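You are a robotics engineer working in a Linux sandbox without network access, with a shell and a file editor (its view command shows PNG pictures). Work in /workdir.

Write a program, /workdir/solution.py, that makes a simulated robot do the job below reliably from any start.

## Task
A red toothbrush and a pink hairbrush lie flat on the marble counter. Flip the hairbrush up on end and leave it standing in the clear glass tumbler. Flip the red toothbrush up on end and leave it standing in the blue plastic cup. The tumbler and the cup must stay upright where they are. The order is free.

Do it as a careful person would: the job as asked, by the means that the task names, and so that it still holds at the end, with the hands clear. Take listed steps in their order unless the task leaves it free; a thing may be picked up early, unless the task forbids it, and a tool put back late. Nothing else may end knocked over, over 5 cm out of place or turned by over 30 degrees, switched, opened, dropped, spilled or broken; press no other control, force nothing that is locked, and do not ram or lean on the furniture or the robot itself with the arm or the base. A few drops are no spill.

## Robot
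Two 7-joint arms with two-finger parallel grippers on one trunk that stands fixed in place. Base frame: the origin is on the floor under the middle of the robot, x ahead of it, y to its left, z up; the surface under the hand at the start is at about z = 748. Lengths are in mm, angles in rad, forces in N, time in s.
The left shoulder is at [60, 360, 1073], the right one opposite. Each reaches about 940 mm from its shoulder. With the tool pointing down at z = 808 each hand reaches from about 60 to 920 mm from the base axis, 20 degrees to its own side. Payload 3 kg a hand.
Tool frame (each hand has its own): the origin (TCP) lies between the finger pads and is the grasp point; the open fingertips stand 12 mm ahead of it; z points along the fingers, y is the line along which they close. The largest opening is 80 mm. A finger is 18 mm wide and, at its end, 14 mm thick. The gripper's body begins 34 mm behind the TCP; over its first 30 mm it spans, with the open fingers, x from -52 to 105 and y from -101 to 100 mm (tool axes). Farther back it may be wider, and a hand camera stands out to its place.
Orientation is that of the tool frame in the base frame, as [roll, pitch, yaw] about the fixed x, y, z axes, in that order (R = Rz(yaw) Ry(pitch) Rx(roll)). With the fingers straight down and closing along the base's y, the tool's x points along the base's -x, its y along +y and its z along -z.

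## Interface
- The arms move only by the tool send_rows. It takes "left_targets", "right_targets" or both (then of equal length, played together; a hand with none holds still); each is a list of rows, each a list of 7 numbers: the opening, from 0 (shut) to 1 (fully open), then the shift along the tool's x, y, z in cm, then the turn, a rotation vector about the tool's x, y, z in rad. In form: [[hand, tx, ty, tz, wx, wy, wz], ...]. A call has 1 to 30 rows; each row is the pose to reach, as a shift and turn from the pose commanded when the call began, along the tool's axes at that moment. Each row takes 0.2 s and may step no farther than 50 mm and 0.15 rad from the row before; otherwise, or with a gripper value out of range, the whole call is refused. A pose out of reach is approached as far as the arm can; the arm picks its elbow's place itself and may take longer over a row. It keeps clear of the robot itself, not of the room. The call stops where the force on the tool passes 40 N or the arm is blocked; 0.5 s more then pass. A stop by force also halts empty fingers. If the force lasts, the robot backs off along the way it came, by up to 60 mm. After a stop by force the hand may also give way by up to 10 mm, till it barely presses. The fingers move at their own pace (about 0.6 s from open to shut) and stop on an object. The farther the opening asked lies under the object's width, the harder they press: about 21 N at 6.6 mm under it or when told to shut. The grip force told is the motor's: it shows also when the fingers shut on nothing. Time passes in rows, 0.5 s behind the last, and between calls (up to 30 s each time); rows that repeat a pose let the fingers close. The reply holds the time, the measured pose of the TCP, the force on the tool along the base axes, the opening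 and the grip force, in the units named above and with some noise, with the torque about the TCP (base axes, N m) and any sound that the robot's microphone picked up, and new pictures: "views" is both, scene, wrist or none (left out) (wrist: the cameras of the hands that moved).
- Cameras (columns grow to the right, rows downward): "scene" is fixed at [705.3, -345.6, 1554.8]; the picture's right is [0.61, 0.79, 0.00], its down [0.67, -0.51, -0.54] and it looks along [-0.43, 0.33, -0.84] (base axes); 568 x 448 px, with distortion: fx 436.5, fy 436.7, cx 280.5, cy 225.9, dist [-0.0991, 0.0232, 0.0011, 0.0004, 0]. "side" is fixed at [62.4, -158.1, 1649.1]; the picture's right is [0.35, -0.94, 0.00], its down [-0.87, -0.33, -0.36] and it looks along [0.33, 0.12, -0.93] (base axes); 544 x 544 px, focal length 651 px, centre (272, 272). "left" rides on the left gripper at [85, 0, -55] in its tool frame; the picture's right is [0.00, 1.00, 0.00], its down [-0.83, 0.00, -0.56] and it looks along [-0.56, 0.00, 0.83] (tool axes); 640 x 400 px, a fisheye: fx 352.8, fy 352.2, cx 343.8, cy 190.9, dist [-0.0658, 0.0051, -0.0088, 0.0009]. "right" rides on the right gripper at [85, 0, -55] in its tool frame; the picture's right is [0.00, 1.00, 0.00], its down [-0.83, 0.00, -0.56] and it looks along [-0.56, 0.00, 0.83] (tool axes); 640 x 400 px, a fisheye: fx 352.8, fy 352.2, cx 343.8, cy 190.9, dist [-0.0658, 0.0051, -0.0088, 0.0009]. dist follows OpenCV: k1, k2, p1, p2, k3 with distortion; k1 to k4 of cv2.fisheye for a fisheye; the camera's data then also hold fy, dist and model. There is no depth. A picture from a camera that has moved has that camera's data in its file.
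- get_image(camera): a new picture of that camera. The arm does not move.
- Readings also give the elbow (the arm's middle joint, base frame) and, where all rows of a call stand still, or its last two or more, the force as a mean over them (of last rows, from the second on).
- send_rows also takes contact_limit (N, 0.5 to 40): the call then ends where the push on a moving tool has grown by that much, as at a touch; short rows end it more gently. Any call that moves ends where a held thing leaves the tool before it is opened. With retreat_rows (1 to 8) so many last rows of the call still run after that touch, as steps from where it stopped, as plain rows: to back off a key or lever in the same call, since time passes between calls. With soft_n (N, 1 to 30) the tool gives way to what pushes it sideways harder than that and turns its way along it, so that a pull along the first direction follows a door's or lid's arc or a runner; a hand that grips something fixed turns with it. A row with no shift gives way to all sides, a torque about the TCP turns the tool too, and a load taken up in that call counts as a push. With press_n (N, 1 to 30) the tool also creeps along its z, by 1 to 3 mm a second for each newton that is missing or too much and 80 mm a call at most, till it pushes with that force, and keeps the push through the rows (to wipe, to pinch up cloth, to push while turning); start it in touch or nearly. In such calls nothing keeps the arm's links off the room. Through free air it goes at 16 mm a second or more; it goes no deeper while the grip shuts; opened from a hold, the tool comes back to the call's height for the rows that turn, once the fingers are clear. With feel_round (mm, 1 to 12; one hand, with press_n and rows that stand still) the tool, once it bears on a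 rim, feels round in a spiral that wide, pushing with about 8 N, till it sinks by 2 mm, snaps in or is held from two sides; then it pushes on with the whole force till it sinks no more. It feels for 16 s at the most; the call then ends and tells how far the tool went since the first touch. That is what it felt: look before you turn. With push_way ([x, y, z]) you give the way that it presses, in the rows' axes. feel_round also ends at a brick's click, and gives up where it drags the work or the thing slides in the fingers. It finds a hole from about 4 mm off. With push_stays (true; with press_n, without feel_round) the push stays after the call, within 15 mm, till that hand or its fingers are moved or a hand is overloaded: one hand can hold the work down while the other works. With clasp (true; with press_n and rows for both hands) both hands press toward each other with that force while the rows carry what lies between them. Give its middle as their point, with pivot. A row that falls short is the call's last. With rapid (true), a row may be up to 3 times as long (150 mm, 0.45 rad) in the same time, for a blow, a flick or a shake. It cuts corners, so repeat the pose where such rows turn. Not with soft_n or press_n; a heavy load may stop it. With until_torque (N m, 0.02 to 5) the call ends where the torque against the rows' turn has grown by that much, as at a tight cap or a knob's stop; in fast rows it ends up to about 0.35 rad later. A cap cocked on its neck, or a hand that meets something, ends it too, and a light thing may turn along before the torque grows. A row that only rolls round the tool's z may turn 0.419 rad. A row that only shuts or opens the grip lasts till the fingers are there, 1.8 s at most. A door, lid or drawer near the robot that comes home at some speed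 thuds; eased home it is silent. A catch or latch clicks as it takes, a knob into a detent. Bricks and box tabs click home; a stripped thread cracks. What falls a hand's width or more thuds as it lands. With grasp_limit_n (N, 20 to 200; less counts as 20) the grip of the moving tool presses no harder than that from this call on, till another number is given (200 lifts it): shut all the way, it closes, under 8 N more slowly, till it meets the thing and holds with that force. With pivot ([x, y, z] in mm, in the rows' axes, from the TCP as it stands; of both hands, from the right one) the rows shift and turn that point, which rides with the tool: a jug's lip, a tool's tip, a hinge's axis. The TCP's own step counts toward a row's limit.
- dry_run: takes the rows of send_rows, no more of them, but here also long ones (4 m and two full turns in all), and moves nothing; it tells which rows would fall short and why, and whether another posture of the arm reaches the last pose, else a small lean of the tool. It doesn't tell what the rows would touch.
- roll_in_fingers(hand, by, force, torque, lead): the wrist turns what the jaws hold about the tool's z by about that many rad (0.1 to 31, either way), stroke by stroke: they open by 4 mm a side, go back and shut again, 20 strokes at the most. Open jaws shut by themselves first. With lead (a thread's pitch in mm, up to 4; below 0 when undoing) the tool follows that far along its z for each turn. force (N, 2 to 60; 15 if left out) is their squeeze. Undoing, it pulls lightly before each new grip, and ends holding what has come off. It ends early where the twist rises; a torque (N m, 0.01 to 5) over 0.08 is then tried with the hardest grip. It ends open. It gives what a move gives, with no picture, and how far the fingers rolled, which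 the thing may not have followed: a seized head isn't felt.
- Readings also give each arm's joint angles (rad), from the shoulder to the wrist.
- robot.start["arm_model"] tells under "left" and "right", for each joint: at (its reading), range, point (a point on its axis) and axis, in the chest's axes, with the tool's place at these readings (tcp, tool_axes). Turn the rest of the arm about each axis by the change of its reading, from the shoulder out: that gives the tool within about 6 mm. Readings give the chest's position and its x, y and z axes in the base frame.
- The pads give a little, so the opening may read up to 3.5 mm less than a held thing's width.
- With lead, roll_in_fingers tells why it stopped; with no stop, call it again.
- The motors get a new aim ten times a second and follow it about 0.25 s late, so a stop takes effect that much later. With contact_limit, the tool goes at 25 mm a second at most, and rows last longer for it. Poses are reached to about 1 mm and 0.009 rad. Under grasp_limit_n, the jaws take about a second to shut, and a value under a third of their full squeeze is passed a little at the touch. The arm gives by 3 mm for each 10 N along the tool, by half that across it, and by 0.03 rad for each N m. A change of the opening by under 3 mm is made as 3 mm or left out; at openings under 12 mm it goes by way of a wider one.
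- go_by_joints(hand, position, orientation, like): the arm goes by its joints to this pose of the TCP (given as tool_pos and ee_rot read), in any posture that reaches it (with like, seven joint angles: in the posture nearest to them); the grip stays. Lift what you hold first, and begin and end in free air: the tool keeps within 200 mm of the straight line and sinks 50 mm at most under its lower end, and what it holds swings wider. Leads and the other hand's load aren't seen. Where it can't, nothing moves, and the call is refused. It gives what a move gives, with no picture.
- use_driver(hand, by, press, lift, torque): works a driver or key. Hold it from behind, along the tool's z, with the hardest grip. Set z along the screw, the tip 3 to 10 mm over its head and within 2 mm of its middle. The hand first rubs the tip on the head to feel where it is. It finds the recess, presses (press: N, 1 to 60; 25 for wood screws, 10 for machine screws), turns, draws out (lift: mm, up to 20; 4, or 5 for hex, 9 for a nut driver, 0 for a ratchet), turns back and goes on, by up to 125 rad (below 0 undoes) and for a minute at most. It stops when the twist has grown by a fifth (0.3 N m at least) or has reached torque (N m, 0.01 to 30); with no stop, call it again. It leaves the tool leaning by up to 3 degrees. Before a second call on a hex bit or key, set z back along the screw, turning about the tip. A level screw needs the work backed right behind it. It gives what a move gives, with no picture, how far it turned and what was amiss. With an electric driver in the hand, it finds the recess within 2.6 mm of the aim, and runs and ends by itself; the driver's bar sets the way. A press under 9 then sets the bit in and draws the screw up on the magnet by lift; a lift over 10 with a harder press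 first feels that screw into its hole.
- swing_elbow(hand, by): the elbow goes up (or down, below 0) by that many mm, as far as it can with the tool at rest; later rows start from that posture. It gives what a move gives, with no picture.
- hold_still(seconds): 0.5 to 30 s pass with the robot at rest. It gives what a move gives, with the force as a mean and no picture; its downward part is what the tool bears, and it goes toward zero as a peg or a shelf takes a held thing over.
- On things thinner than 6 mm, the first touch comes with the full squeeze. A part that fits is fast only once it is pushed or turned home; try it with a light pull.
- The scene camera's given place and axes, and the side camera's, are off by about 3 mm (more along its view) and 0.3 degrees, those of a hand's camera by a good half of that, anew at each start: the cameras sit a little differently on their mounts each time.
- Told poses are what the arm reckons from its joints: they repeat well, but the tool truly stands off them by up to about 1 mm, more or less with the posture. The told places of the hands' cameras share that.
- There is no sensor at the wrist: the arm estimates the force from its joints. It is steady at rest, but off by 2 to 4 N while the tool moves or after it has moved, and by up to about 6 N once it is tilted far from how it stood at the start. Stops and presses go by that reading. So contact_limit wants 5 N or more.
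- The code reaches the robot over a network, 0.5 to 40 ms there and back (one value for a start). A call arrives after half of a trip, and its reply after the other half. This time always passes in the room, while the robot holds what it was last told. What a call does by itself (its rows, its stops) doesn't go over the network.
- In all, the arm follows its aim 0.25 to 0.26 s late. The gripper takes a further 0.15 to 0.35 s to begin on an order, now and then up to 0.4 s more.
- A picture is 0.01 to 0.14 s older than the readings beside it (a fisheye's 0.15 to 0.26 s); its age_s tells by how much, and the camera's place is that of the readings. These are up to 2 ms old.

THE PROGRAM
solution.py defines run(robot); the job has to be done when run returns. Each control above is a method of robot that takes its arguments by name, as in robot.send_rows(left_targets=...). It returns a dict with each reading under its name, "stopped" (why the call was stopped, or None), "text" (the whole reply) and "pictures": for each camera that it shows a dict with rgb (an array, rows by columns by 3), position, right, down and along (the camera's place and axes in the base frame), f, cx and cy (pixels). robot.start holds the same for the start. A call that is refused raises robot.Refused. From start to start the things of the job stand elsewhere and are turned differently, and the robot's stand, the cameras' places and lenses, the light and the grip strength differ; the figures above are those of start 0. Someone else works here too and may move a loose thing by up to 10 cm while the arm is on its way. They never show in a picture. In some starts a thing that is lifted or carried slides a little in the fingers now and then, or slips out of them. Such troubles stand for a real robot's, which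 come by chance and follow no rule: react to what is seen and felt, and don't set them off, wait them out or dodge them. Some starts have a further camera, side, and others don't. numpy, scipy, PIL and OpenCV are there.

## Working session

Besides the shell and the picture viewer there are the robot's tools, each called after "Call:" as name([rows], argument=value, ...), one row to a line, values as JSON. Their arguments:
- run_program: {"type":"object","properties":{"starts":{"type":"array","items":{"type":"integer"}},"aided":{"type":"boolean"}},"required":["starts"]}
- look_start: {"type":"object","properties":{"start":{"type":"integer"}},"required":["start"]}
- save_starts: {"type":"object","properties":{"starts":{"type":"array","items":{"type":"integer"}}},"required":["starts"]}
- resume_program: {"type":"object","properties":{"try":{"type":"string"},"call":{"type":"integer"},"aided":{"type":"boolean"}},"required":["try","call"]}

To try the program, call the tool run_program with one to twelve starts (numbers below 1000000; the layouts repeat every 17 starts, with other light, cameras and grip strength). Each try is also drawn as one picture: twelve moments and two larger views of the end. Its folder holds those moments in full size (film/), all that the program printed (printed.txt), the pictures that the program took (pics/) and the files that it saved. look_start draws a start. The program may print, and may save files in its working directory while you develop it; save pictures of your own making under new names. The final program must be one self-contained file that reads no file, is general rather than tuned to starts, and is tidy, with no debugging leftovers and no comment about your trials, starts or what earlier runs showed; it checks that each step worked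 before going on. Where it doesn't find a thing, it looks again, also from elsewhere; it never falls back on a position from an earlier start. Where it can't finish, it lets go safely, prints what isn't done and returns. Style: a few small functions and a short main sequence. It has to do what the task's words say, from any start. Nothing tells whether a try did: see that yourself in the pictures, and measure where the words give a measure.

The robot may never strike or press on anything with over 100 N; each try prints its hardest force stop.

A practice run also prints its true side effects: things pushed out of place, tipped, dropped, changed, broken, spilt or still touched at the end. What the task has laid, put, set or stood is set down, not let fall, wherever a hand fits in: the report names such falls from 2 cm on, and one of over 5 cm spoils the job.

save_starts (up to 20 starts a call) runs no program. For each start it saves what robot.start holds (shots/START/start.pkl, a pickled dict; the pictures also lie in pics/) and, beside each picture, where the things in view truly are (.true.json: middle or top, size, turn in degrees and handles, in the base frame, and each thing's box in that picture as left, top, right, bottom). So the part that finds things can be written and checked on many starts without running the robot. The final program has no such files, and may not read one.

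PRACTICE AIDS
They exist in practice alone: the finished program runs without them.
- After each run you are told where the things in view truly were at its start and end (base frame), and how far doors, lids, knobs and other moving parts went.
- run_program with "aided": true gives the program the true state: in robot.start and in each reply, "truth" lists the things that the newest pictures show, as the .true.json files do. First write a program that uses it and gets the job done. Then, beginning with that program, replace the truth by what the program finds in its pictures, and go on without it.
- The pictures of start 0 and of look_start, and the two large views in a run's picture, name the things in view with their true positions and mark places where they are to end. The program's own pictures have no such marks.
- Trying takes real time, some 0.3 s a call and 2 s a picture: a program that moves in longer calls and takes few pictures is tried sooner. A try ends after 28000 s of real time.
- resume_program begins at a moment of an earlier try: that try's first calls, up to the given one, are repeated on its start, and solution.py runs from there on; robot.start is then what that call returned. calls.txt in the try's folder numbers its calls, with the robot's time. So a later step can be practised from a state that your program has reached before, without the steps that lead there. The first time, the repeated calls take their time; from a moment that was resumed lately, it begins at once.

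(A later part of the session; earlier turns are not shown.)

```bash
cd /workdir && wc -l parts/*.py && cat parts/a_head.py parts/b_robot.py
```

```text
  226 parts/a_head.py
  181 parts/b_robot.py
  257 parts/c_sight.py
  237 parts/d_plan.py
  259 parts/e_job.py
 1160 total
"""Stand the toothbrush in the plastic cup and the hairbrush in the tumbler.

Lengths are in mm, angles in rad, poses are 4x4 matrices in the base frame. A brush's own frame
has its origin at the end of the handle, x toward the head and z toward the bristles.
"""
from dataclasses import dataclass, replace
from functools import cached_property
from itertools import islice, product

import cv2
import numpy as np
from scipy.spatial.distance import cdist
from scipy.spatial.transform import Rotation

COUNTER = 748.0
UP = np.array([0.0, 0.0, 1.0])
OTHER = {"left": "right", "right": "left"}
FULL_OPENING = 80.0
MIN_GAP = 5.0
ARM_GAP = 45.0


@dataclass(frozen=True, eq=False)
class Cup:
    name: str
    rim: float          # outer radius at the top
    foot: float         # outer radius at the bottom
    height: float
    floor: float        # height of the inside of the bottom
    colour: str
    clear: bool         # only the rim shows

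    @cached_property
    def skin(self):
        """Small spheres that make up what shows of the cup, by colour."""
        if self.clear:
            return {self.colour: ring(self.rim - 1.5, self.height - 1, 2.3)}
        wall = [ring(np.interp(z, (0, self.height), (self.foot, self.rim)) - 3.5, z, 3.8)
                for z in np.linspace(3.5, self.height - 3.5, 19)]
        return {self.colour: np.vstack(wall + [ring(radius, 0, 5) for radius in (4, 11, 18)])}


@dataclass(frozen=True, eq=False)
class Brush:
    name: str
    cup: Cup
    outline: tuple      # rows of x, half width, half thickness
    bristles: tuple     # spheres (x, y, z, radius) that cover them
    tuft: tuple         # spheres that make up what shows of them
    colours: tuple      # of the handle's grip, and of the bristles and whatever else is left
    coloured: tuple     # the stretch of x that has the first colour
    rest: float         # height of the axis when it lies flat
    holds: tuple        # where to hold it for standing it up
    handles: tuple      # where else it can be held to shift it
    tilts: tuple        # leans of the hand toward the head, in degrees
    opening: float
    tip_gap: float      # between the fingertips and the counter
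    clearance: float    # height over the grasp at which the fingers are still above it
    heel: float         # how far off the cup's middle the handle's end is set
    spare: float        # height over the cup's floor at which it is let go, lest it be levered out of the fingers
    lean: float         # lean from upright at which it is let go, in degrees
    repose: float       # lean at which it rests on the rim, in degrees

    @property
    def length(self):
        return self.outline[-1][0]

    def half_size(self, x):
        stations, widths, heights = np.transpose(self.outline)
        return np.interp(x, stations, widths), np.interp(x, stations, heights)

    @cached_property
    def skin(self):
        """Small spheres that make up the brush, by colour."""
        first, second = [], list(self.tuft)
        for x in np.arange(3, self.length - 2, 2.5):
            width, height = self.half_size(x)
            radius = min(height, x, self.length - x)
            spare = max(width - radius, 0)
            part = first if self.coloured[0] <= x <= self.coloured[1] else second
            part += [(x, y, 0, radius) for y in np.linspace(-spare, spare, int(spare / 4) + 2)]
        return dict(zip(self.colours, (np.array(first), np.array(second, float))))

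    @cached_property
    def balls(self):
        """A few spheres (x, y, z, radius) that cover the brush."""
        rows = list(self.bristles)
        for x in np.linspace(8, self.length - 8, 13):
            width, height = self.half_size(x)
            rows += [(x, y, 0, height + 2) for y in {-max(width - height - 2, 0), max(width - height - 2, 0)}]
        return np.array(rows, float)


TUMBLER = Cup("tumbler", rim=39.5, foot=35.0, height=92.0, floor=12.0, colour="line", clear=True)
BEAKER = Cup("plastic cup", rim=36.5, foot=28.0, height=100.0, floor=4.0, colour="blue", clear=False)
TOOTHBRUSH = Brush(
    "toothbrush", BEAKER,
    outline=((0, 4, 4), (8, 6.5, 5.5), (55, 7.5, 6), (96, 5.5, 5), (150, 3.8, 3.5), (162, 6, 3), (190, 5, 3)),
    bristles=((168, 0, 7, 8), (182, 0, 7, 8)),
    tuft=tuple((x, 0, 7, 5.5) for x in range(164, 184, 3)),
    colours=("red", "white"), coloured=(25, 96),
    rest=5.0, holds=(139, 145, 129), handles=(85, 55, 25, 174, 10), tilts=(8, 2, 16, 28),
    opening=34.0, tip_gap=0.3, clearance=25.0, heel=11.5, spare=7.0, lean=18.0, repose=29.0)
HAIRBRUSH = Brush(
    "hairbrush", TUMBLER,
    outline=((0, 4, 4), (4, 10, 7), (12, 13.5, 9), (50, 14.5, 9), (98, 12, 8), (122, 27, 8), (168, 34, 8),
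             (210, 30, 8), (226, 19, 8), (234, 4, 6)),
    bristles=tuple((x, y, 18, 17) for x in (155, 182, 209) for y in (-11, 11)),
    tuft=tuple((177 + x, y, 8, 12) for y, reach in ((-15, 20), (-8, 31), (0, 33), (8, 31), (15, 20))
               for x in np.linspace(-reach, reach, 9)),
    colours=("pink", "black"), coloured=(0, 234),
    rest=9.0, holds=(168, 150, 136), handles=(85, 55, 25), tilts=(0, 8, -8, 16),
    opening=80.0, tip_gap=3.0, clearance=45.0, heel=15.0, spare=2.0, lean=25.0, repose=35.0)
BRUSHES, CUPS = (TOOTHBRUSH, HAIRBRUSH), (BEAKER, TUMBLER)

# The cloth lies against the wall on the right. These are measured from its near right corner.
CLOTH = "cloth"
CLOTH_SIZE = 285.0
FRONT_EDGE = -262.0
BASIN_MIDDLE, BASIN_RADII = np.array([200.0, 922.0]), np.array([175.0, 208.0])


class Setback(Exception):
    """A step did not work; the job goes on with a new look."""


# ---------------------------------------------------------------- geometry

def unit(v):
    return v / np.maximum(np.linalg.norm(v, axis=-1, keepdims=True), 1e-9)


def heading(angle):
    return np.stack([np.cos(angle), np.sin(angle), np.zeros_like(angle)], -1)


def ring(radius, height, thickness):
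    """Overlapping spheres on a level circle."""
    angles = np.linspace(0, 2 * np.pi, int(5 * radius / thickness) + 1, endpoint=False)
    return np.c_[radius * heading(angles) + height * UP, np.full(len(angles), thickness)]


def frame(origin, x, z):
    """Poses from an origin and two square unit axes; all three may be arrays of them."""
    origin, x, z = np.broadcast_arrays(origin, x, z)
    pose = np.zeros(origin.shape[:-1] + (4, 4))
    pose[..., :3, :] = np.stack([x, np.cross(z, x), z, origin], -1)
    pose[..., 3, 3] = 1
    return pose


def motion(shift=(0, 0, 0), turn=(0, 0, 0)):
    """Poses from a shift and a rotation vector, or from arrays of them."""
    axes = Rotation.from_rotvec(turn).as_matrix()
    return frame(np.asarray(shift, float), axes[..., 0], axes[..., 2])


def raised(pose, height):
    return motion(height * UP) @ pose


def carried(poses, points):
    """The points (m, 3) as each of the poses places them."""
    return points @ np.swapaxes(poses[..., :3, :3], -1, -2) + poses[..., None, :3, 3]


def placed(poses, balls):
    """The spheres (m, 4) as each of the poses places them."""
    centres = carried(poses, balls[:, :3])
    return np.concatenate([centres, np.broadcast_to(balls[:, 3:], centres.shape[:-1] + (1,))], -1)


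def step_between(a, b):
    """Shift and rotation vector that lead from pose a to pose b, in a's axes."""
    change = np.linalg.inv(a) @ b
    return change[..., :3, 3], Rotation.from_matrix(change[..., :3, :3]).as_rotvec()


def blend(a, b, share):
    shift, turn = step_between(a, b)
    return a @ motion(shift * share, turn * share)


def ball_gap(balls, others):
    """Least gap from each set of spheres (n, m, 4) to the other spheres (k, 4)."""
    flat = balls.reshape(-1, 4)
    gaps = (cdist(flat[:, :3], others[:, :3]) - others[:, 3]).min(1) - flat[:, 3]
    return gaps.reshape(balls.shape[:-1]).min(-1)


def standing_pose(brush, cup_pose, toward, lean, heel, height):
    """The brush in or over its cup, leaning toward a heading with its back first."""
    out = heading(np.asarray(toward, float))
    origin = cup_pose[:3, 3] - heel * out + (brush.cup.floor + height) * UP
    return frame(origin, np.sin(lean) * out + np.cos(lean) * UP, np.sin(lean) * UP - np.cos(lean) * out)


def ends(thing, poses):
    """Both ends of a brush, or twice the middle of a cup's foot."""
    return carried(poses, np.array([[0, 0, 0], [getattr(thing, "length", 0), 0, 0]]))


def apart(thing, a, b):
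    """How far the thing's ends lie apart in two poses."""
    return np.linalg.norm(ends(thing, a) - ends(thing, b), axis=-1).max(-1)


def inland(places, points):
    """How far points lie from the counter's front edge and the basin; below zero they are over a drop."""
    if CLOTH not in places:
        return np.zeros(points.shape[:-1])
    spots = points[..., :2] - places[CLOTH][:2, 3]
    basin = (np.linalg.norm((spots - BASIN_MIDDLE) / BASIN_RADII, axis=-1) - 1) * BASIN_RADII.min()
    return np.minimum(spots[..., 0] - FRONT_EDGE, basin)


def upright(pose):
    return pose[2, 0] > 0.55


def stands(places, brush):
    """Whether the brush stands on the bottom of its cup."""
    if brush not in places or brush.cup not in places:
        return False
    x, y, z = places[brush][:3, 3] - places[brush.cup][:3, 3]
    return upright(places[brush]) and np.hypot(x, y) < brush.cup.rim and z < brush.cup.floor + 25


# ---------------------------------------------------------------- the robot

CAMERA = frame(np.array([85.0, 0, -55]), np.array([0.0, 1, 0]), unit(np.array([-0.56, 0, 0.83])))
MAST = np.array([(-120, 0, z, 45) for z in range(780, 1700, 70)], float)
NOTHING = np.zeros((0, 4))
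PARKED = np.array([0.0, -0.75, 0.0, 2.35, 0.0, 1.65, 0.0])
ALOFT = np.array([0.0, -0.75, 0.0, 2.0, 0.0, 1.95, 0.0])
SEEDS = np.array([(swing, 0.1, 0.4 - swing, 2.2, roll, 1.4, turn)
                  for swing, roll, turn in product((-0.5, 0.3, 1.0), (-1.4, 0.0, 1.4), (-2.2, 0.6))])


def hand_balls(opening):
    """Spheres that cover the gripper, in the tool frame."""
    rows = [(x, y, -43, 9) for x in (-10, 10) for y in np.linspace(-93, 93, 13)]
    rows += [(0, y, z, 21) for y in np.linspace(-81, 81, 7) for z in (-62, -86)]
    rows += [(-41, y, z, 15) for y in (-6, 6) for z in (-53, -68)]
    rows += [(89, 0, -65, 22), (62, 0, -79, 10), (40, 0, -87, 10), (0, 0, -105, 38), (0, 0, -140, 52)]
    for side in (-1, 1):
        rows += [(0, side * y, -112, 18) for y in (55, 85)]
        rows += [(0, side * (opening / 2 + y), z, r) for y, z, r in ((7, 3, 10), (14, -11, 10), (19, -26, 12))]
    return np.array(rows, float)


class Arm:
    """Kinematics and shape of one arm, and the grasps it has tried; postures come in arrays (n, 7)."""

    def __init__(self, model, chest):
        self.tried = []
        self.at = np.array(model["at"])
        self.low, self.high = np.transpose(model["range"])
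        self.points = np.array(model["point"]) + chest
        self.axes = unit(np.array(model["axis"]))
        x, _, z = unit(np.array(model["tool_axes"]))
        self.tool = frame(np.array(model["tcp"]) + chest, unit(x - z * (x @ z)), z)
        _, shoulder, upper, elbow, wrist, _, flange = self.points
        housing = flange + z * ((wrist - flange) @ z)
        back = self.axes[4] * np.sign(self.axes[4] @ (elbow - wrist))
        inward = -np.sign(shoulder[1]) * self.axes[5]
        self.column = np.array([(*shoulder[:2], z, r) for z, r in ((790, 88), (880, 75), (970, 75), (1073, 100))])
        self.shape = [(link, np.array([(*centre, radius) for centre, radius in balls])) for link, balls in (
            (2, [(shoulder + (upper - shoulder) * share, 75) for share in (0.35, 0.65)]),
            (3, [(upper, 70), (elbow + 50 * self.axes[3], 68), (elbow - 50 * self.axes[3], 68)]),
            (5, [(wrist + back * far, 70) for far in (384, 300, 220)]
             + [(wrist + back * far + inward * aside, radius)
                for far, aside, radius in ((150, 60, 52), (80, 80, 50), (0, 75, 66))]),
            (6, [(wrist, 66), (housing, 62), (housing - 35 * z, 56), (housing + 35 * z, 56)]))]

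    def links(self, postures):
        """How far each link, the base first, is moved from where the model has it."""
        moves = [np.tile(np.eye(4), (len(postures), 1, 1))]
        for angle, axis, point in zip((postures - self.at).T, self.axes, self.points):
            turn = motion(turn=np.outer(angle, axis))
            turn[:, :3, 3] = point - turn[:, :3, :3] @ point
            moves.append(moves[-1] @ turn)
        return np.stack(moves, 1)

    def tool_poses(self, postures):
        return self.links(postures)[:, 7] @ self.tool

    def balls(self, postures, hand):
        """Spheres that cover the moving links, and last the hand's, in each posture."""
        links = self.links(postures)
        parts = [placed(links[:, link], balls) for link, balls in self.shape]
        return np.concatenate(parts + [placed(links[:, 7] @ self.tool, hand)], 1)

    def solve(self, poses, postures, rounds):
        """The postures for these tool poses that least joint motion leads to, and which got there."""
        for _ in range(rounds):
            links = self.links(postures)
            tools, turns = links[:, 7] @ self.tool, links[:, :7, :3, :3]
            axes = np.einsum("njab,jb->nja", turns, self.axes)
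            points = np.einsum("njab,jb->nja", turns, self.points) + links[:, :7, :3, 3]
            jacobian = np.concatenate([np.cross(axes, tools[:, None, :3, 3] - points) / 300, axes], 2)
            twist = Rotation.from_matrix(poses[..., :3, :3] @ np.swapaxes(tools[:, :3, :3], 1, 2)).as_rotvec()
            error = np.c_[(poses[..., :3, 3] - tools[:, :3, 3]) / 300, twist]
            square = np.swapaxes(jacobian, 1, 2) @ jacobian + 1e-3 * np.eye(6)
            step = (jacobian @ np.linalg.solve(square, error[..., None]))[..., 0]
            step /= np.maximum(1, np.abs(step).max(1, keepdims=True) / 0.5)
            postures = np.clip(postures + step, self.low + 0.04, self.high - 0.04)
        return postures, np.linalg.norm(error, axis=1) < 0.005


class Room:
    """What a moving arm has to keep clear of.

    A wall bounds the counter on the right, and bottles stand along its back. It counts as free only as
    far as the things and the cloth lie on it.
    """

    def __init__(self, places, without=(), extra=NOTHING):
        spots = np.vstack([(735, -525, 0)] + [
            pose[:3, 3] + (CLOTH_SIZE - 15, 0, 0) if thing == CLOTH else ends(thing, pose) + (50, -15, 0)
            for thing, pose in places.items()])
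        self.far_limit, self.right_limit = spots[:, 0].max(), spots[:, 1].min()
        here = {thing: pose for thing, pose in places.items() if thing not in without}
        self.cups = [(cup, here[cup][:2, 3]) for cup in CUPS if cup in here]
        self.balls = np.vstack([MAST, extra] + [placed(here[b], b.balls) for b in BRUSHES if b in here])

    def gap(self, balls):
        """Least gap between each set of spheres (n, m, 4) and the room."""
        x, y, z, radius = np.moveaxis(balls, -1, 0)
        gaps = [z - COUNTER + 12, y - self.right_limit, self.far_limit - x]
        for cup, middle in self.cups:
            out, over = np.hypot(x - middle[0], y - middle[1]) - cup.rim, z - COUNTER - cup.height
            gaps.append(np.hypot(np.maximum(out, 0), np.maximum(over, 0)) + np.minimum(np.maximum(out, over), 0))
        return np.minimum((np.min(gaps, 0) - radius).min(-1), ball_gap(balls, self.balls))

    def arm_gap(self, arm, postures, hand):
        """Least gap of the arm, in each posture, to the room and to its own column."""
        balls = arm.balls(postures, hand)
        return np.minimum(self.gap(balls), ball_gap(balls[:, 8:], arm.column) - 10)


class Rig:
    """The robot with its latest readings."""

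    def __init__(self, robot):
        self.robot, self.now = robot, robot.start
        chest = np.array(robot.start["chest position"])
        self.arms = {hand: Arm(robot.start["arm_model"][hand], chest) for hand in OTHER}
        self.opening = {hand: FULL_OPENING for hand in OTHER}

    def pose(self, hand):
        axes = Rotation.from_euler("xyz", self.now[hand + "_ee_rot"]).as_matrix()
        return frame(np.array(self.now[hand + "_tool_pos"]), axes[:, 0], axes[:, 2])

    def posture(self, hand):
        return np.array(self.now[hand + "_joint angles"])

    def width(self, hand):
        return self.now[hand + "_width"]

    def holds(self, hand):
        return self.opening[hand] == 0 and self.width(hand) > 2.5

    def body(self, hand, postures=None, pad=0.0):
        """Spheres (k, 4) that cover an arm as it stands, or in all of the given postures."""
        arm = self.arms[hand]
        postures = self.posture(hand) if postures is None else postures
        moving = arm.balls(np.atleast_2d(postures), hand_balls(self.width(hand))).reshape(-1, 4)
        return np.vstack([arm.column + (0, 0, 0, pad / 2), moving + (0, 0, 0, pad)])

    def send(self, hand, rows, **options):
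        share = self.opening[hand] / FULL_OPENING
        self.now = self.robot.send_rows(**{hand + "_targets": [[share, *map(float, row)] for row in rows]}, **options)
        return not self.now["stopped"]

    def grip(self, hand, opening):
        self.opening[hand] = opening
        self.send(hand, np.zeros((5, 6)))

    def slide(self, hand, pose, step=15.0, **options):
        """Move the tool straight to a pose; tell whether it got there unhindered."""
        shift, turn = step_between(self.pose(hand), pose)
        count = int(np.clip(np.ceil(max(np.linalg.norm(shift) / step, np.linalg.norm(turn) / 0.08)), 1, 29))
        shares = np.r_[np.arange(1, count + 1) / count, 1]
        free = self.send(hand, np.outer(shares, np.r_[shift / 10, turn]), **options)
        shift, turn = step_between(self.pose(hand), pose)
        return free and np.linalg.norm(shift) < 5 and np.linalg.norm(turn) < 0.05

    def swing(self, hand, route, stride=1.3):
        """Move the arm by its joints through the postures of a route, in shorter moves where refused."""
        for goal in route:
            start = self.posture(hand)
            count = int(np.ceil((np.abs(goal - start).max() - 0.03) / stride))
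            postures = np.linspace(start, goal, count + 1)
            for posture, pose in list(zip(postures, self.arms[hand].tool_poses(postures)))[1:]:
                try:
                    self.now = self.robot.go_by_joints(
                        hand=hand, position=pose[:3, 3].tolist(), like=posture.tolist(),
                        orientation=Rotation.from_matrix(pose[:3, :3]).as_euler("xyz").tolist())
                except self.robot.Refused as refusal:
                    if stride < 0.2:
                        raise Setback(f"the {hand} arm was refused its way: {refusal}")
                    self.swing(hand, [posture], stride / 3)
                if self.now["stopped"]:
                    raise Setback(f"the {hand} arm was stopped: {self.now['stopped']}")
                if self.opening[hand] == 0 and not self.holds(hand):
                    raise Setback("the brush slipped out of the fingers")
```

```bash
cd /workdir && cat parts/c_sight.py
```

```text
# ---------------------------------------------------------------- seeing

GOOD_MATCH = {TUMBLER: 0.4, BEAKER: 0.7, TOOTHBRUSH: 0.6, HAIRBRUSH: 0.65}


def ramp(value, low, high):
    return np.clip((value - low) / (high - low), 0, 1)


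def colour_maps(rgb):
    """How much each pixel looks like each colour of the things, judged against the beige counter."""
    logs = np.log(cv2.GaussianBlur(rgb.astype(np.float32), (0, 0), 0.8) + 5)
    red, blue, light = logs[..., 0] - logs[..., 1], logs[..., 2] - logs[..., 1], logs[..., 1]
    beige = (np.abs(red - 0.13) < 0.15) & (np.abs(blue + 0.33) < 0.17) & (light > 3.4)
    red, blue, light = (part - (np.median(part[beige]) if beige.any() else usual)
                        for part, usual in ((red, 0.13), (blue, -0.33), (light, 4.4)))
    groove = cv2.morphologyEx(light, cv2.MORPH_BLACKHAT, np.ones((7, 7)))
    line = ramp(groove, 0.07, 0.22) * ramp(light + groove, -1.1, -0.7)
    least = np.minimum.reduce
    maps = {"red": least([ramp(red, 0.12, 0.42), ramp(red - blue, -0.05, 0.2)]),
            "pink": least([ramp(red, 0.07, 0.25), ramp(blue, 0.05, 0.23), ramp(red - blue, 0.4, 0.2)]),
            "blue": least([ramp(blue - red, 0.25, 0.55), ramp(red + blue, 0.08, 0.2), ramp(light, -0.1, -0.4)]),
            "white": least([ramp(blue, 0.03, 0.13), ramp(blue, 0.45, 0.33), ramp(red, 0.12, 0.04)]),
            "black": least([ramp(light, -0.6, -1.1), ramp(blue, 0.0, 0.1), ramp(blue, 0.5, 0.4)]),
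            "cloth": least([ramp(blue - red, 0.6, 0.9), ramp(red + blue, 0.2, 0.1), ramp(light, -1.0, -0.6)]),
            "line": cv2.GaussianBlur(cv2.dilate(line, np.ones((3, 3))), (0, 0), 1)}
    return {name: share.astype(np.float32) for name, share in maps.items()}


class View:
    """One picture, with the parts of the robot that may hide things in it."""

    def __init__(self, picture, screens):
        self.picture, self.screens, self.origin = picture, screens, picture["position"]
        self.axes = np.array([picture[axis] for axis in ("right", "down", "along")])
        self.colours = colour_maps(picture["rgb"])

    def pixels(self, points):
        """Columns and rows of the points, and which of them lie in the picture."""
        picture = self.picture
        x, y, z = np.moveaxis(((points - self.origin) @ self.axes.T).astype(np.float32), -1, 0)
        k = [float(value) for value in picture.get("dist", np.zeros(5))]
        if picture.get("model") == "fisheye":
            off_axis = np.hypot(x, y) + 1e-6
            angle = np.arctan2(off_axis, z)
            square = angle * angle
            scale = angle / off_axis * (1 + square * (k[0] + square * (k[1] + square * (k[2] + square * k[3]))))
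            u, v, ahead = x * scale, y * scale, angle < 1.1
        else:
            x, y = x / np.maximum(z, 1), y / np.maximum(z, 1)
            square = np.minimum(x * x + y * y, 2)
            scale = 1 + square * (k[0] + square * (k[1] + square * k[4])) + 2 * (k[2] * y + k[3] * x)
            u, v, ahead = x * scale + k[3] * square, y * scale + k[2] * square, square < 1.2
        u, v = u * picture["f"] + picture["cx"], v * picture.get("fy", picture["f"]) + picture["cy"]
        rows, columns, _ = picture["rgb"].shape
        return u, v, ahead & (u > 1) & (v > 1) & (u < columns - 2) & (v < rows - 2)

    def sample(self, colours, points):
        """The share of each colour at the points (n, m, 3)."""
        u, v, _ = self.pixels(points)
        return np.array([cv2.remap(self.colours[colour], u.astype(np.float32), v.astype(np.float32),
                                   cv2.INTER_LINEAR, borderMode=cv2.BORDER_REPLICATE) for colour in colours])

    def shows(self, points, screens=NOTHING, reach=np.inf):
        """Which of the points (m, 3) are in the picture and not hidden."""
        reach = np.minimum(reach, np.linalg.norm(points - self.origin, axis=1))
        return self.pixels(points)[2] & (first_hit(self.origin, points, np.vstack([self.screens, screens])) > reach)

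    def weight(self, points):
        """Views count most from 300 mm: nearer, the shapes are too crude; farther, the camera's place is."""
        square = ((points - self.origin) ** 2).sum(-1) / 300 ** 2
        return np.minimum(square, 1) / (1 + square)


def first_hit(origin, points, balls):
    """How far from the origin the ray through each point first meets one of the spheres."""
    centres = (balls[:, :3] - origin).astype(np.float32)
    along = unit(points - origin).astype(np.float32) @ centres.T
    chord = along ** 2 - ((centres ** 2).sum(1) - balls[:, 3] ** 2).astype(np.float32)
    depth = along - np.sqrt(np.maximum(chord, 0))
    return np.where((chord > 0) & (depth > 0), depth, np.inf).min(1, initial=np.inf)


def pattern(thing, pose, origin, count=700):
    """What a thing looks like from a point.

    Returns probe points on and around it in its own frame, how far off its surface is met on the way to
    each, and for each of its colours a weight that is positive where it should show and negative elsewhere.
    """
    skin = np.vstack(list(thing.skin.values()))
    random = np.random.default_rng(0)
    balls = random.choice(skin, count)
    origin = carried(np.linalg.inv(pose), origin[None])[0]
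    aside = unit(np.cross(balls[:, :3] - origin, random.normal(size=(count, 3))))
    probes = balls[:, :3] + aside * random.uniform(0, balls[:, 3:] + 11)
    depths = np.array([first_hit(origin, probes, part) for part in thing.skin.values()])
    inside = np.isfinite(depths) & (depths == depths.min(0))
    outside = ~inside & (np.isinf(depths.min(0)) | (np.arange(len(depths)) == 0)[:, None])
    weights = inside / (inside.sum(1, keepdims=True) + 5) - outside / (outside.sum(1, keepdims=True) + 5)
    return probes, depths.min(0), weights * np.array([1.0, 0.6])[:len(weights), None]


class Likeness:
    """Rates how well poses near a given one agree with the views; 1 is a perfect match."""

    def __init__(self, views, thing, pose, screens):
        self.colours, self.parts, self.seen, total = list(thing.skin), [], 0.0, 1e-6
        for view in views:
            probes, depths, weights = pattern(thing, pose, view.origin)
            points = carried(pose, probes)
            shown = view.shows(points, screens, depths)
            share = np.maximum(weights[:, shown], 0).sum() / np.maximum(weights, 0).sum()
            if share > 0.1:
                weights = weights[:, shown] * view.weight(points.mean(0))
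                self.parts.append((view, probes[shown], weights))
                self.seen, total = max(self.seen, share), total + np.maximum(weights, 0).sum()
        self.total = total

    def __call__(self, poses):
        return sum((np.einsum("cnm,cm->n", view.sample(self.colours, carried(poses, probes)), weights)
                    for view, probes, weights in self.parts), np.zeros(len(poses))) / self.total


@dataclass
class Sighting:
    pose: np.ndarray
    match: float        # agreement with the pictures, up to 1
    evidence: float     # grows with the match and with how much is seen from how near
    sure: bool


def fit(views, thing, pose, spread, screens=NOTHING, pivot=None):
    """Refine a pose, by shifts and turns of about the given spread in the axes of the pivot."""
    if pivot is None:
        pivot = pose @ motion((getattr(thing, "length", 0) / 2, 0, 0))
    random, local = np.random.default_rng(0), np.linalg.inv(pivot) @ pose
    mean, scatter = np.zeros(6), np.eye(6)
    for turn in range(15):
        if turn % 5 == 0:
            likeness = Likeness(views, thing, pose, screens)
            if not likeness.parts:
                break
        steps = random.multivariate_normal(mean, scatter, 60) * (np.array(spread) > 0)
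        steps[0] = mean
        poses = pivot @ motion(*np.hsplit(steps * spread, 2)) @ local
        best = steps[np.argsort(0.004 * (steps ** 2).sum(1) - likeness(poses))[:10]]
        scatter = 0.35 * scatter + 0.065 * (best - mean).T @ (best - mean)
        mean = best.mean(0)
        pose = pivot @ motion(*np.hsplit(mean * spread, 2)) @ local
    match = likeness(pose[None])[0]
    evidence = (match - 0.25) * likeness.total
    return Sighting(pose, match, evidence, match > 0.3 and evidence > 0.04 and likeness.seen > 0.3)


GRID = 3.0
PLAN_VIEW = np.stack(np.meshgrid(np.arange(150, 1050, GRID), np.arange(-720, 800, GRID), 0, indexing="ij"), -1)[:, :, 0]


def plan_maps(views, colours, height):
    """The colours on a level plane over the counter, as all views together show them."""
    points = PLAN_VIEW + (COUNTER + height) * UP
    coarse = points[2::5, 2::5]
    sums, total = 0, 0.02
    for view in views:
        shown = view.shows(coarse.reshape(-1, 3)).reshape(coarse.shape[:2]) * view.weight(coarse)
        weight = cv2.resize(cv2.erode(shown, np.ones((2, 2))), points.shape[1::-1])
        sums, total = sums + weight * view.sample(colours, points), total + weight
    return (sums / total).astype(np.float32)


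def resting_guesses(views, thing, count=4):
    """The likeliest poses of a thing that rests on the counter, from a search of the whole of it."""
    is_brush = thing in BRUSHES
    rest = motion((-thing.length / 2, 0, thing.rest)) if is_brush else np.eye(4)
    probes, _, weights = pattern(thing, rest, 3000 * UP, 3000)
    maps = plan_maps(views, list(thing.skin), thing.rest + 3 if is_brush else thing.height)
    turns = motion(turn=np.outer(np.arange(0, 2 * np.pi, np.pi / 24) if is_brush else [0], UP)) @ rest
    scores = np.zeros((len(turns), *maps.shape[1:]), np.float32)
    for score, cells in zip(scores, np.rint(carried(turns, probes)[..., :2] / GRID).astype(int)):
        reach = np.abs(cells).max()
        for colour, weight in zip(maps, weights):
            kernel = np.zeros((2 * reach + 1,) * 2, np.float32)
            np.add.at(kernel, tuple((cells + reach).T), weight)
            score += cv2.filter2D(colour, -1, kernel, borderType=cv2.BORDER_CONSTANT)
    best, guesses = scores.max(0), []
    for _ in range(count):
        cell = np.unravel_index(best.argmax(), best.shape)
        guesses.append(motion(PLAN_VIEW[cell] + COUNTER * UP) @ turns[scores[:, cell[0], cell[1]].argmax()])
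        best[np.linalg.norm(PLAN_VIEW - PLAN_VIEW[cell], axis=-1) < 40] = -1
    return guesses


def standing_guesses(views, brush, cup_pose, screens, count=3):
    """The likeliest poses of a brush that leans in its cup."""
    poses = standing_pose(brush, cup_pose, np.arange(0, 2 * np.pi, np.pi / 10), np.radians(brush.repose),
                          brush.heel + 5, 2)
    scores = [Likeness(views, brush, pose, screens)(pose[None])[0] for pose in poses]
    return list(poses[np.argsort(scores)[-count:]])


def screens_of(places, thing):
    """Spheres that cover the other things that may hide this one."""
    solid = {BEAKER: BEAKER.skin["blue"], TOOTHBRUSH: TOOTHBRUSH.balls, HAIRBRUSH: HAIRBRUSH.balls}
    return np.vstack([NOTHING] + [placed(places[other], balls) for other, balls in solid.items()
                                  if other in places and other is not thing])


def settle(views, thing, guess, screens):
    """Refine a guess in those ways in which the thing can move where it rests."""
    if thing in CUPS:
        return fit(views, thing, guess, (6, 6, 0, 0, 0, 0), screens)
    return fit(views, thing, guess, (4, 5, 5, 0.4, 0.08, 0.1) if upright(guess) else (7, 6, 0, 0, 0, 0.08), screens)


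def locate(views, places, thing):
    """The best sighting of a thing, sought first where it last was and then anywhere; a sure one is noted."""
    screens, sightings = screens_of(places, thing), []
    if thing in places:
        sightings.append(settle(views, thing, places[thing], screens))
        shows = sightings[0].match > 0.43 * GOOD_MATCH[thing]
        if thing in CUPS and shows and apart(thing, sightings[0].pose, places[thing]) < 9:
            return replace(sightings[0], sure=True)
    if not any(sighting.sure and sighting.match > GOOD_MATCH[thing] for sighting in sightings):
        guesses = resting_guesses(views, thing)
        if thing in BRUSHES and thing.cup in places:
            guesses += standing_guesses(views, thing, places[thing.cup], screens)
        sightings += [settle(views, thing, guess, screens) for guess in guesses]
    best = max(sightings, key=lambda sighting: sighting.evidence)
    if thing in BRUSHES and not upright(best.pose):
        reverse = best.pose @ motion((sum(thing.coloured), 0, 0), np.pi * UP)
        best = max(best, settle(views, thing, reverse, screens), key=lambda sighting: sighting.evidence)
    if best.sure:
        places[thing] = best.pose
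    return best


def find_held(views, brush, tool, hold, screens):
    """A held brush's pose; it may have slid or swivelled between the finger pads."""
    sightings = []
    for swivel in (0, 0.25, -0.25, 0.5, -0.5, 0.8, -0.8):
        guess = tool @ motion(turn=(0, swivel, 0)) @ hold
        sightings.append(fit(views, brush, guess, (2, 0.7, 1.5, 0.06, 0.08, 0.015), screens, tool))
        if sightings[0].match > 0.85 * GOOD_MATCH[brush]:
            break
    return max(sightings, key=lambda sighting: sighting.evidence)


def locate_cloth(views, places):
    """Note the cloth's near right corner, if the cloth shows."""
    mask = (plan_maps(views, ["cloth"], 2)[0] > 0.5).astype(np.uint8)
    count, _, boxes, _ = cv2.connectedComponentsWithStats(cv2.morphologyEx(mask, cv2.MORPH_OPEN, np.ones((5, 5))))
    if count > 1:
        column, row, _, _, area = max(boxes[1:], key=lambda box: box[4])
        if area * GRID ** 2 > 150 ** 2:
            places[CLOTH] = motion(PLAN_VIEW[row, column] + COUNTER * UP)
```

```bash
cd /workdir && cat parts/d_plan.py
```

```text
# ---------------------------------------------------------------- planning

HOVER = 120.0


@dataclass
class Plan:
    """One pick and the put that follows it."""
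    brush: Brush
    hand: str
    grasp: np.ndarray       # tool pose on the lying brush
    hold: np.ndarray        # the brush's pose in the tool frame
    above: np.ndarray       # posture over the grasp
    goal: np.ndarray        # the brush's pose where it is let go
    cost: float
    sweep: np.ndarray       # postures that the arm passes
    carry: list = None      # route to the pose over the cup; none if the brush is only shifted

    @property
    def toward(self):
        """The heading toward which the standing brush leans."""
        return np.arctan2(self.goal[1, 0], self.goal[0, 0])


def follow(arm, room, postures, poses, hand):
    """Lead the arm from each posture along its row of tool poses (n, k, 4, 4).

    Returns the postures (n, k, 7) and a cost, which is infinite where the way is not open.
    """
    track, cost, gap = [], np.zeros(len(postures)), np.full(len(postures), np.inf)
    for k in range(poses.shape[1]):
        live = np.isfinite(cost)
        postures = postures.copy()
        if live.any():
            postures[live], reached = arm.solve(poses[live, k], postures[live], 6 if k else 24)
            cost[np.flatnonzero(live)[~reached]] = np.inf
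        live = np.isfinite(cost)
        if live.any():
            gap[live] = np.minimum(gap[live], room.arm_gap(arm, postures[live], hand))
            cost[gap < MIN_GAP] = np.inf
        track.append(postures)
    track = np.stack(track, 1)
    slack = np.minimum(track - arm.low, arm.high - track).min((1, 2))
    cost[np.abs(np.diff(track, axis=1)).max((1, 2), initial=0) > 0.7] = np.inf
    return track, cost + np.maximum(0, 35 - gap) / 10 + 6 * np.maximum(0, 0.4 - slack)


def ways(arm, room, poses, hand, near, seeds=SEEDS):
    """For rows of tool poses, all open ways as (cost, row, postures), the best first."""
    rows = np.flatnonzero(room.gap(placed(poses, hand)).min(1) >= MIN_GAP)
    if not len(rows):
        return []
    seeds = np.vstack([near, seeds])
    rows, seeds = np.repeat(rows, len(seeds)), np.tile(seeds, (len(rows), 1))
    track, cost = follow(arm, room, seeds, poses[rows], hand)
    cost += 0.25 * np.linalg.norm(track[:, 0] - near, axis=1)
    return [(cost[i], rows[i], track[i]) for i in np.argsort(cost) if np.isfinite(cost[i])]


def passed(route):
    """Closely spaced postures along a route."""
    return np.vstack([np.linspace(a, b, int(np.abs(b - a).max() / 0.07) + 2) for a, b in zip(route, route[1:])])


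def find_route(arm, room, start, end, hand, tries=0):
    """Postures that lead from start to end by straight joint moves, or None.

    The plain detours come first, then so many by way of scattered postures.
    """
    both = np.array([start, end])
    at_ends = room.arm_gap(arm, both, hand).min() - 2
    detours = [[]]
    for height in (70, 170):
        first, last = arm.solve(raised(arm.tool_poses(both), height), both, 12)[0]
        detours += [[last], [first], [first, last]]
    random = np.random.default_rng(0)
    scattered = random.dirichlet((1, 1, 1), tries) @ (start, end, PARKED) + random.normal(0, 0.35, (tries, 7))
    for via in [PARKED, *np.clip(scattered, arm.low + 0.1, arm.high - 0.1)]:
        detours += [[via], [first, via], [via, last], [first, via, last]]
    for needed in (25.0, 8.0) if tries else (25.0,):
        for detour in detours:
            if room.arm_gap(arm, passed([start, *detour, end]), hand).min() >= min(needed, at_ends):
                return [*detour, end]
    return None


def thinned(balls, cell=45.0):
    """Fewer spheres in place of many that overlap."""
    balls = balls[np.argsort(-balls[:, 3])]
    return balls[np.unique(np.floor(balls[:, :3] / cell), axis=0, return_index=True)[1]]


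def plan_look(arm, room, start, targets, screens=NOTHING, side=UP):
    """A posture from which the hand's camera has a free view of the targets, best from that side, or None."""
    turn, rise, distance, roll = np.transpose(list(product(
        np.arange(0, 2 * np.pi, np.pi / 6), np.radians((28, 45, 65)), (330, 450, 600), (1, -1))))
    out = np.cos(rise)[:, None] * heading(turn) + np.outer(np.sin(rise), UP)
    cameras = frame(targets.mean(0) + distance[:, None] * out, roll[:, None] * heading(turn + np.pi / 2), -out)
    hidden = np.array([np.mean(first_hit(origin, targets, screens) < np.linalg.norm(targets - origin, axis=1))
                       for origin in cameras[:, :3, 3]])
    flaws = 6 * hidden + 2.5 * (1 - np.abs(out @ side)) + distance / 200
    tools, hand = cameras @ np.linalg.inv(CAMERA), hand_balls(FULL_OPENING)
    found = sorted(ways(arm, room, tools[:, None], hand, PARKED, SEEDS[::5]), key=lambda way: way[0] + flaws[way[1]])
    postures = [track[0] for _, row, track in found if hidden[row] < 0.6]
    return next((posture for posture in postures[:10] if find_route(arm, room, start, posture, hand)), None)


def grasp_pose(brush, lying, station, tilt, side):
    """The tool across a lying brush, leaning toward its head; side 1 has the camera on that side."""
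    along, tilt = unit(lying[:3, 0] * (1, 1, 0)), np.radians(tilt)
    z = -np.sin(tilt) * along - np.cos(tilt) * UP
    tips = lying[:3, 3] + station * lying[:3, 0]
    tips[2] = COUNTER + brush.tip_gap + 9 * abs(np.sin(tilt))
    return frame(tips - 12 * z, side * (np.cos(tilt) * along - np.sin(tilt) * UP), z)


def grasp_ways(arm, room, brush, lying, stations):
    """Open ways to and down onto the brush as (cost, grasp pose, postures), one a grasp, the best first."""
    choices = list(product(enumerate(stations), enumerate(brush.tilts), (1, -1)))
    grasps = np.array([grasp_pose(brush, lying, station, tilt, side) for (_, station), (_, tilt), side in choices])
    descents = np.stack([raised(grasps, height) for height in (HOVER, HOVER / 2, HOVER / 4, 0)], 1)
    best, hand = {}, hand_balls(brush.opening)
    for cost, row, track in ways(arm, room, descents, hand, PARKED):
        (i, _), (j, _), side = choices[row]
        repeats = sum(np.abs((tried - grasps[row])[:3] * (100, 100, 100, 1)).max() < 12 for tried in arm.tried)
        best.setdefault(row, (cost + 0.4 * (i + j) + 0.8 * (side < 0) + 3 * repeats, grasps[row], track))
    return (way for way in sorted(best.values(), key=lambda way: way[0])
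            if find_route(arm, room, PARKED, way[2][0], hand, tries=10))


def entry_poses(brush, cup_pose, toward):
    """The brush's poses on its way from over the cup to where it is let go."""
    lean, depth = np.radians(brush.lean), brush.cup.height - brush.cup.floor
    return np.stack([standing_pose(brush, cup_pose, toward, lean * share, heel, height) for share, heel, height in (
        (0.3, 0.0, depth + 35), (0.4, 0.3 * brush.heel, depth / 2), (0.7, 0.8 * brush.heel, brush.spare + 8),
        (1.0, brush.heel, brush.spare))], -3)


def exit_poses(tool):
    back = tool @ motion((0, 0, -55))
    return np.stack([back, raised(back @ motion((0, 0, -25)), 90)], -3)


def plan_entry(arm, places, brush, hold, start, others):
    """The best way to stand a held brush in its cup: (cost, goal, carry route, postures), or None."""
    room, around = Room(places, [brush], others), Room(places, [brush, brush.cup])
    hand = hand_balls(brush.opening)
    loaded = np.vstack([hand, placed(hold, brush.balls)])
    entries = entry_poses(brush, places[brush.cup], np.arange(0, 2 * np.pi, np.pi / 10))
    spare = around.gap(placed(entries, brush.balls)).min(1)
    entries, spare = entries[spare > 15], spare[spare > 15]
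    tools = entries @ np.linalg.inv(hold)
    found = ways(arm, room, np.concatenate([tools, exit_poses(tools[:, -1])], 1), hand, start) if len(tools) else []
    found = sorted(((cost + max(0, 90 - spare[row]) / 25, row, track) for cost, row, track in found),
                   key=lambda way: way[0])
    best = None
    for cost, row, track in found[:8]:
        route = None if best and best[0] < cost + 0.5 else find_route(arm, room, start, track[0], loaded)
        if route:
            postures = passed([start, *route])
            middles = ends(brush, arm.tool_poses(postures) @ hold).mean(1)
            cost += 0.5 * len(route) + 0.02 * len(postures) + 0.25 * ramp(inland(places, middles), 50, -20).sum()
            if best is None or cost < best[0]:
                best = cost, entries[row, -1], route, np.vstack([postures, track])
    return best


def plan_standing(rig, places, brush, tries=4):
    """The best plan, with either arm, to take a lying brush straight to its cup, or None."""
    plans = []
    for hand, arm in rig.arms.items():
        others, count = rig.body(OTHER[hand], ALOFT, pad=ARM_GAP), 0
        for cost, grasp, track in grasp_ways(arm, Room(places, [brush], others), brush, places[brush], brush.holds):
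            if count >= tries or any(plan.cost < cost + 1 for plan in plans):
                break
            hold = np.linalg.inv(grasp) @ places[brush]
            entry = plan_entry(arm, places, brush, hold, track[0], others)
            count += 1 if entry else 0.4
            if entry:
                more, goal, route, sweep = entry
                plans.append(Plan(brush, hand, grasp, hold, track[0], goal, cost + more, np.vstack([track, sweep]), route))
    return min(plans, key=lambda plan: plan.cost, default=None)


def free_spots(places, brush):
    """Nearby poses on the bare counter to which a lying brush can be moved without touching anything."""
    lying, room = places[brush], Room(places, [brush])
    middle = motion(ends(brush, lying).mean(0))
    reach = (-130, -80, -40, 0, 40, 80, 130)
    steps = np.array([step for step in product(reach, reach, (0, -0.5, 0.5, -1.0, 1.0)) if any(step)])
    poses = middle @ motion(steps * (1, 1, 0), np.outer(steps[:, 2], UP)) @ np.linalg.inv(middle) @ lying
    spots = carried(poses, brush.balls[:, :3])
    off_cloth = (spots - places.get(CLOTH, lying)[:3, 3])[..., :2] * (-1, 1) - (15, CLOTH_SIZE + 15)
    bare = ((inland(places, spots) > 20) & (off_cloth.max(-1) > 0)).all(1)
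    gaps = np.array([room.gap(placed(raised(blend(lying, poses, share), 10), brush.balls))
                     for share in np.linspace(0, 1, 5)])
    return poses[bare & (gaps[1:].min(0) > np.minimum(10, gaps[0] - 1))]


def handy_spots(rig, places, brush):
    """The free spots where an arm can take the brush, the handiest and nearest first."""
    poses, room = free_spots(places, brush), Room(places, [brush])
    effort = np.full(len(poses), np.inf)
    for arm, side in product(rig.arms.values(), (1, -1) if len(poses) else ()):
        grasps = np.array([grasp_pose(brush, pose, brush.holds[0], brush.tilts[0], side) for pose in poses])
        descents = np.stack([raised(grasps, HOVER), grasps], 1)
        for cost, row, _ in ways(arm, room, descents, hand_balls(brush.opening), PARKED, SEEDS[6:12]):
            effort[row] = min(effort[row], cost + (side < 0) + apart(brush, poses[row], places[brush]) / 80)
    return poses[np.argsort(effort)[:np.isfinite(effort).sum()]]


def shift_poses(grasp, target):
    """The tool's poses from a grasp, low over the counter, to setting the brush down and rising."""
    return np.stack([raised(blend(grasp, target, share), height) for share, height in (
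        (0, 12), (0.33, 12), (0.67, 12), (1, 12), (1, 0), (1, HOVER / 3), (1, HOVER))], -3)


def plan_shift(rig, places, brush):
    """A plan to lay a brush a little aside, where it can be taken to its cup, or None."""
    lying, hand_shape, options = places[brush], hand_balls(brush.opening), []
    for hand, arm in rig.arms.items():
        room = Room(places, [brush], rig.body(OTHER[hand], ALOFT, pad=ARM_GAP))
        found = grasp_ways(arm, room, brush, lying, brush.handles + brush.holds)
        options += [(*way, hand, room) for way in islice(found, 6)]
    options.sort(key=lambda option: option[0])
    for goal in handy_spots(rig, places, brush)[:40] if options else ():
        for cost, grasp, track, hand, room in options:
            hold = np.linalg.inv(grasp) @ lying
            poses = shift_poses(grasp, goal @ np.linalg.inv(hold))
            onward, more = follow(rig.arms[hand], room, track[-1:], poses[None], hand_shape)
            if np.isfinite(more[0]):
                if plan_standing(rig, {**places, brush: goal}, brush, tries=1):
                    return Plan(brush, hand, grasp, hold, track[0], goal, cost + more[0], np.vstack([track, onward[0]]))
                break
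    return None
```

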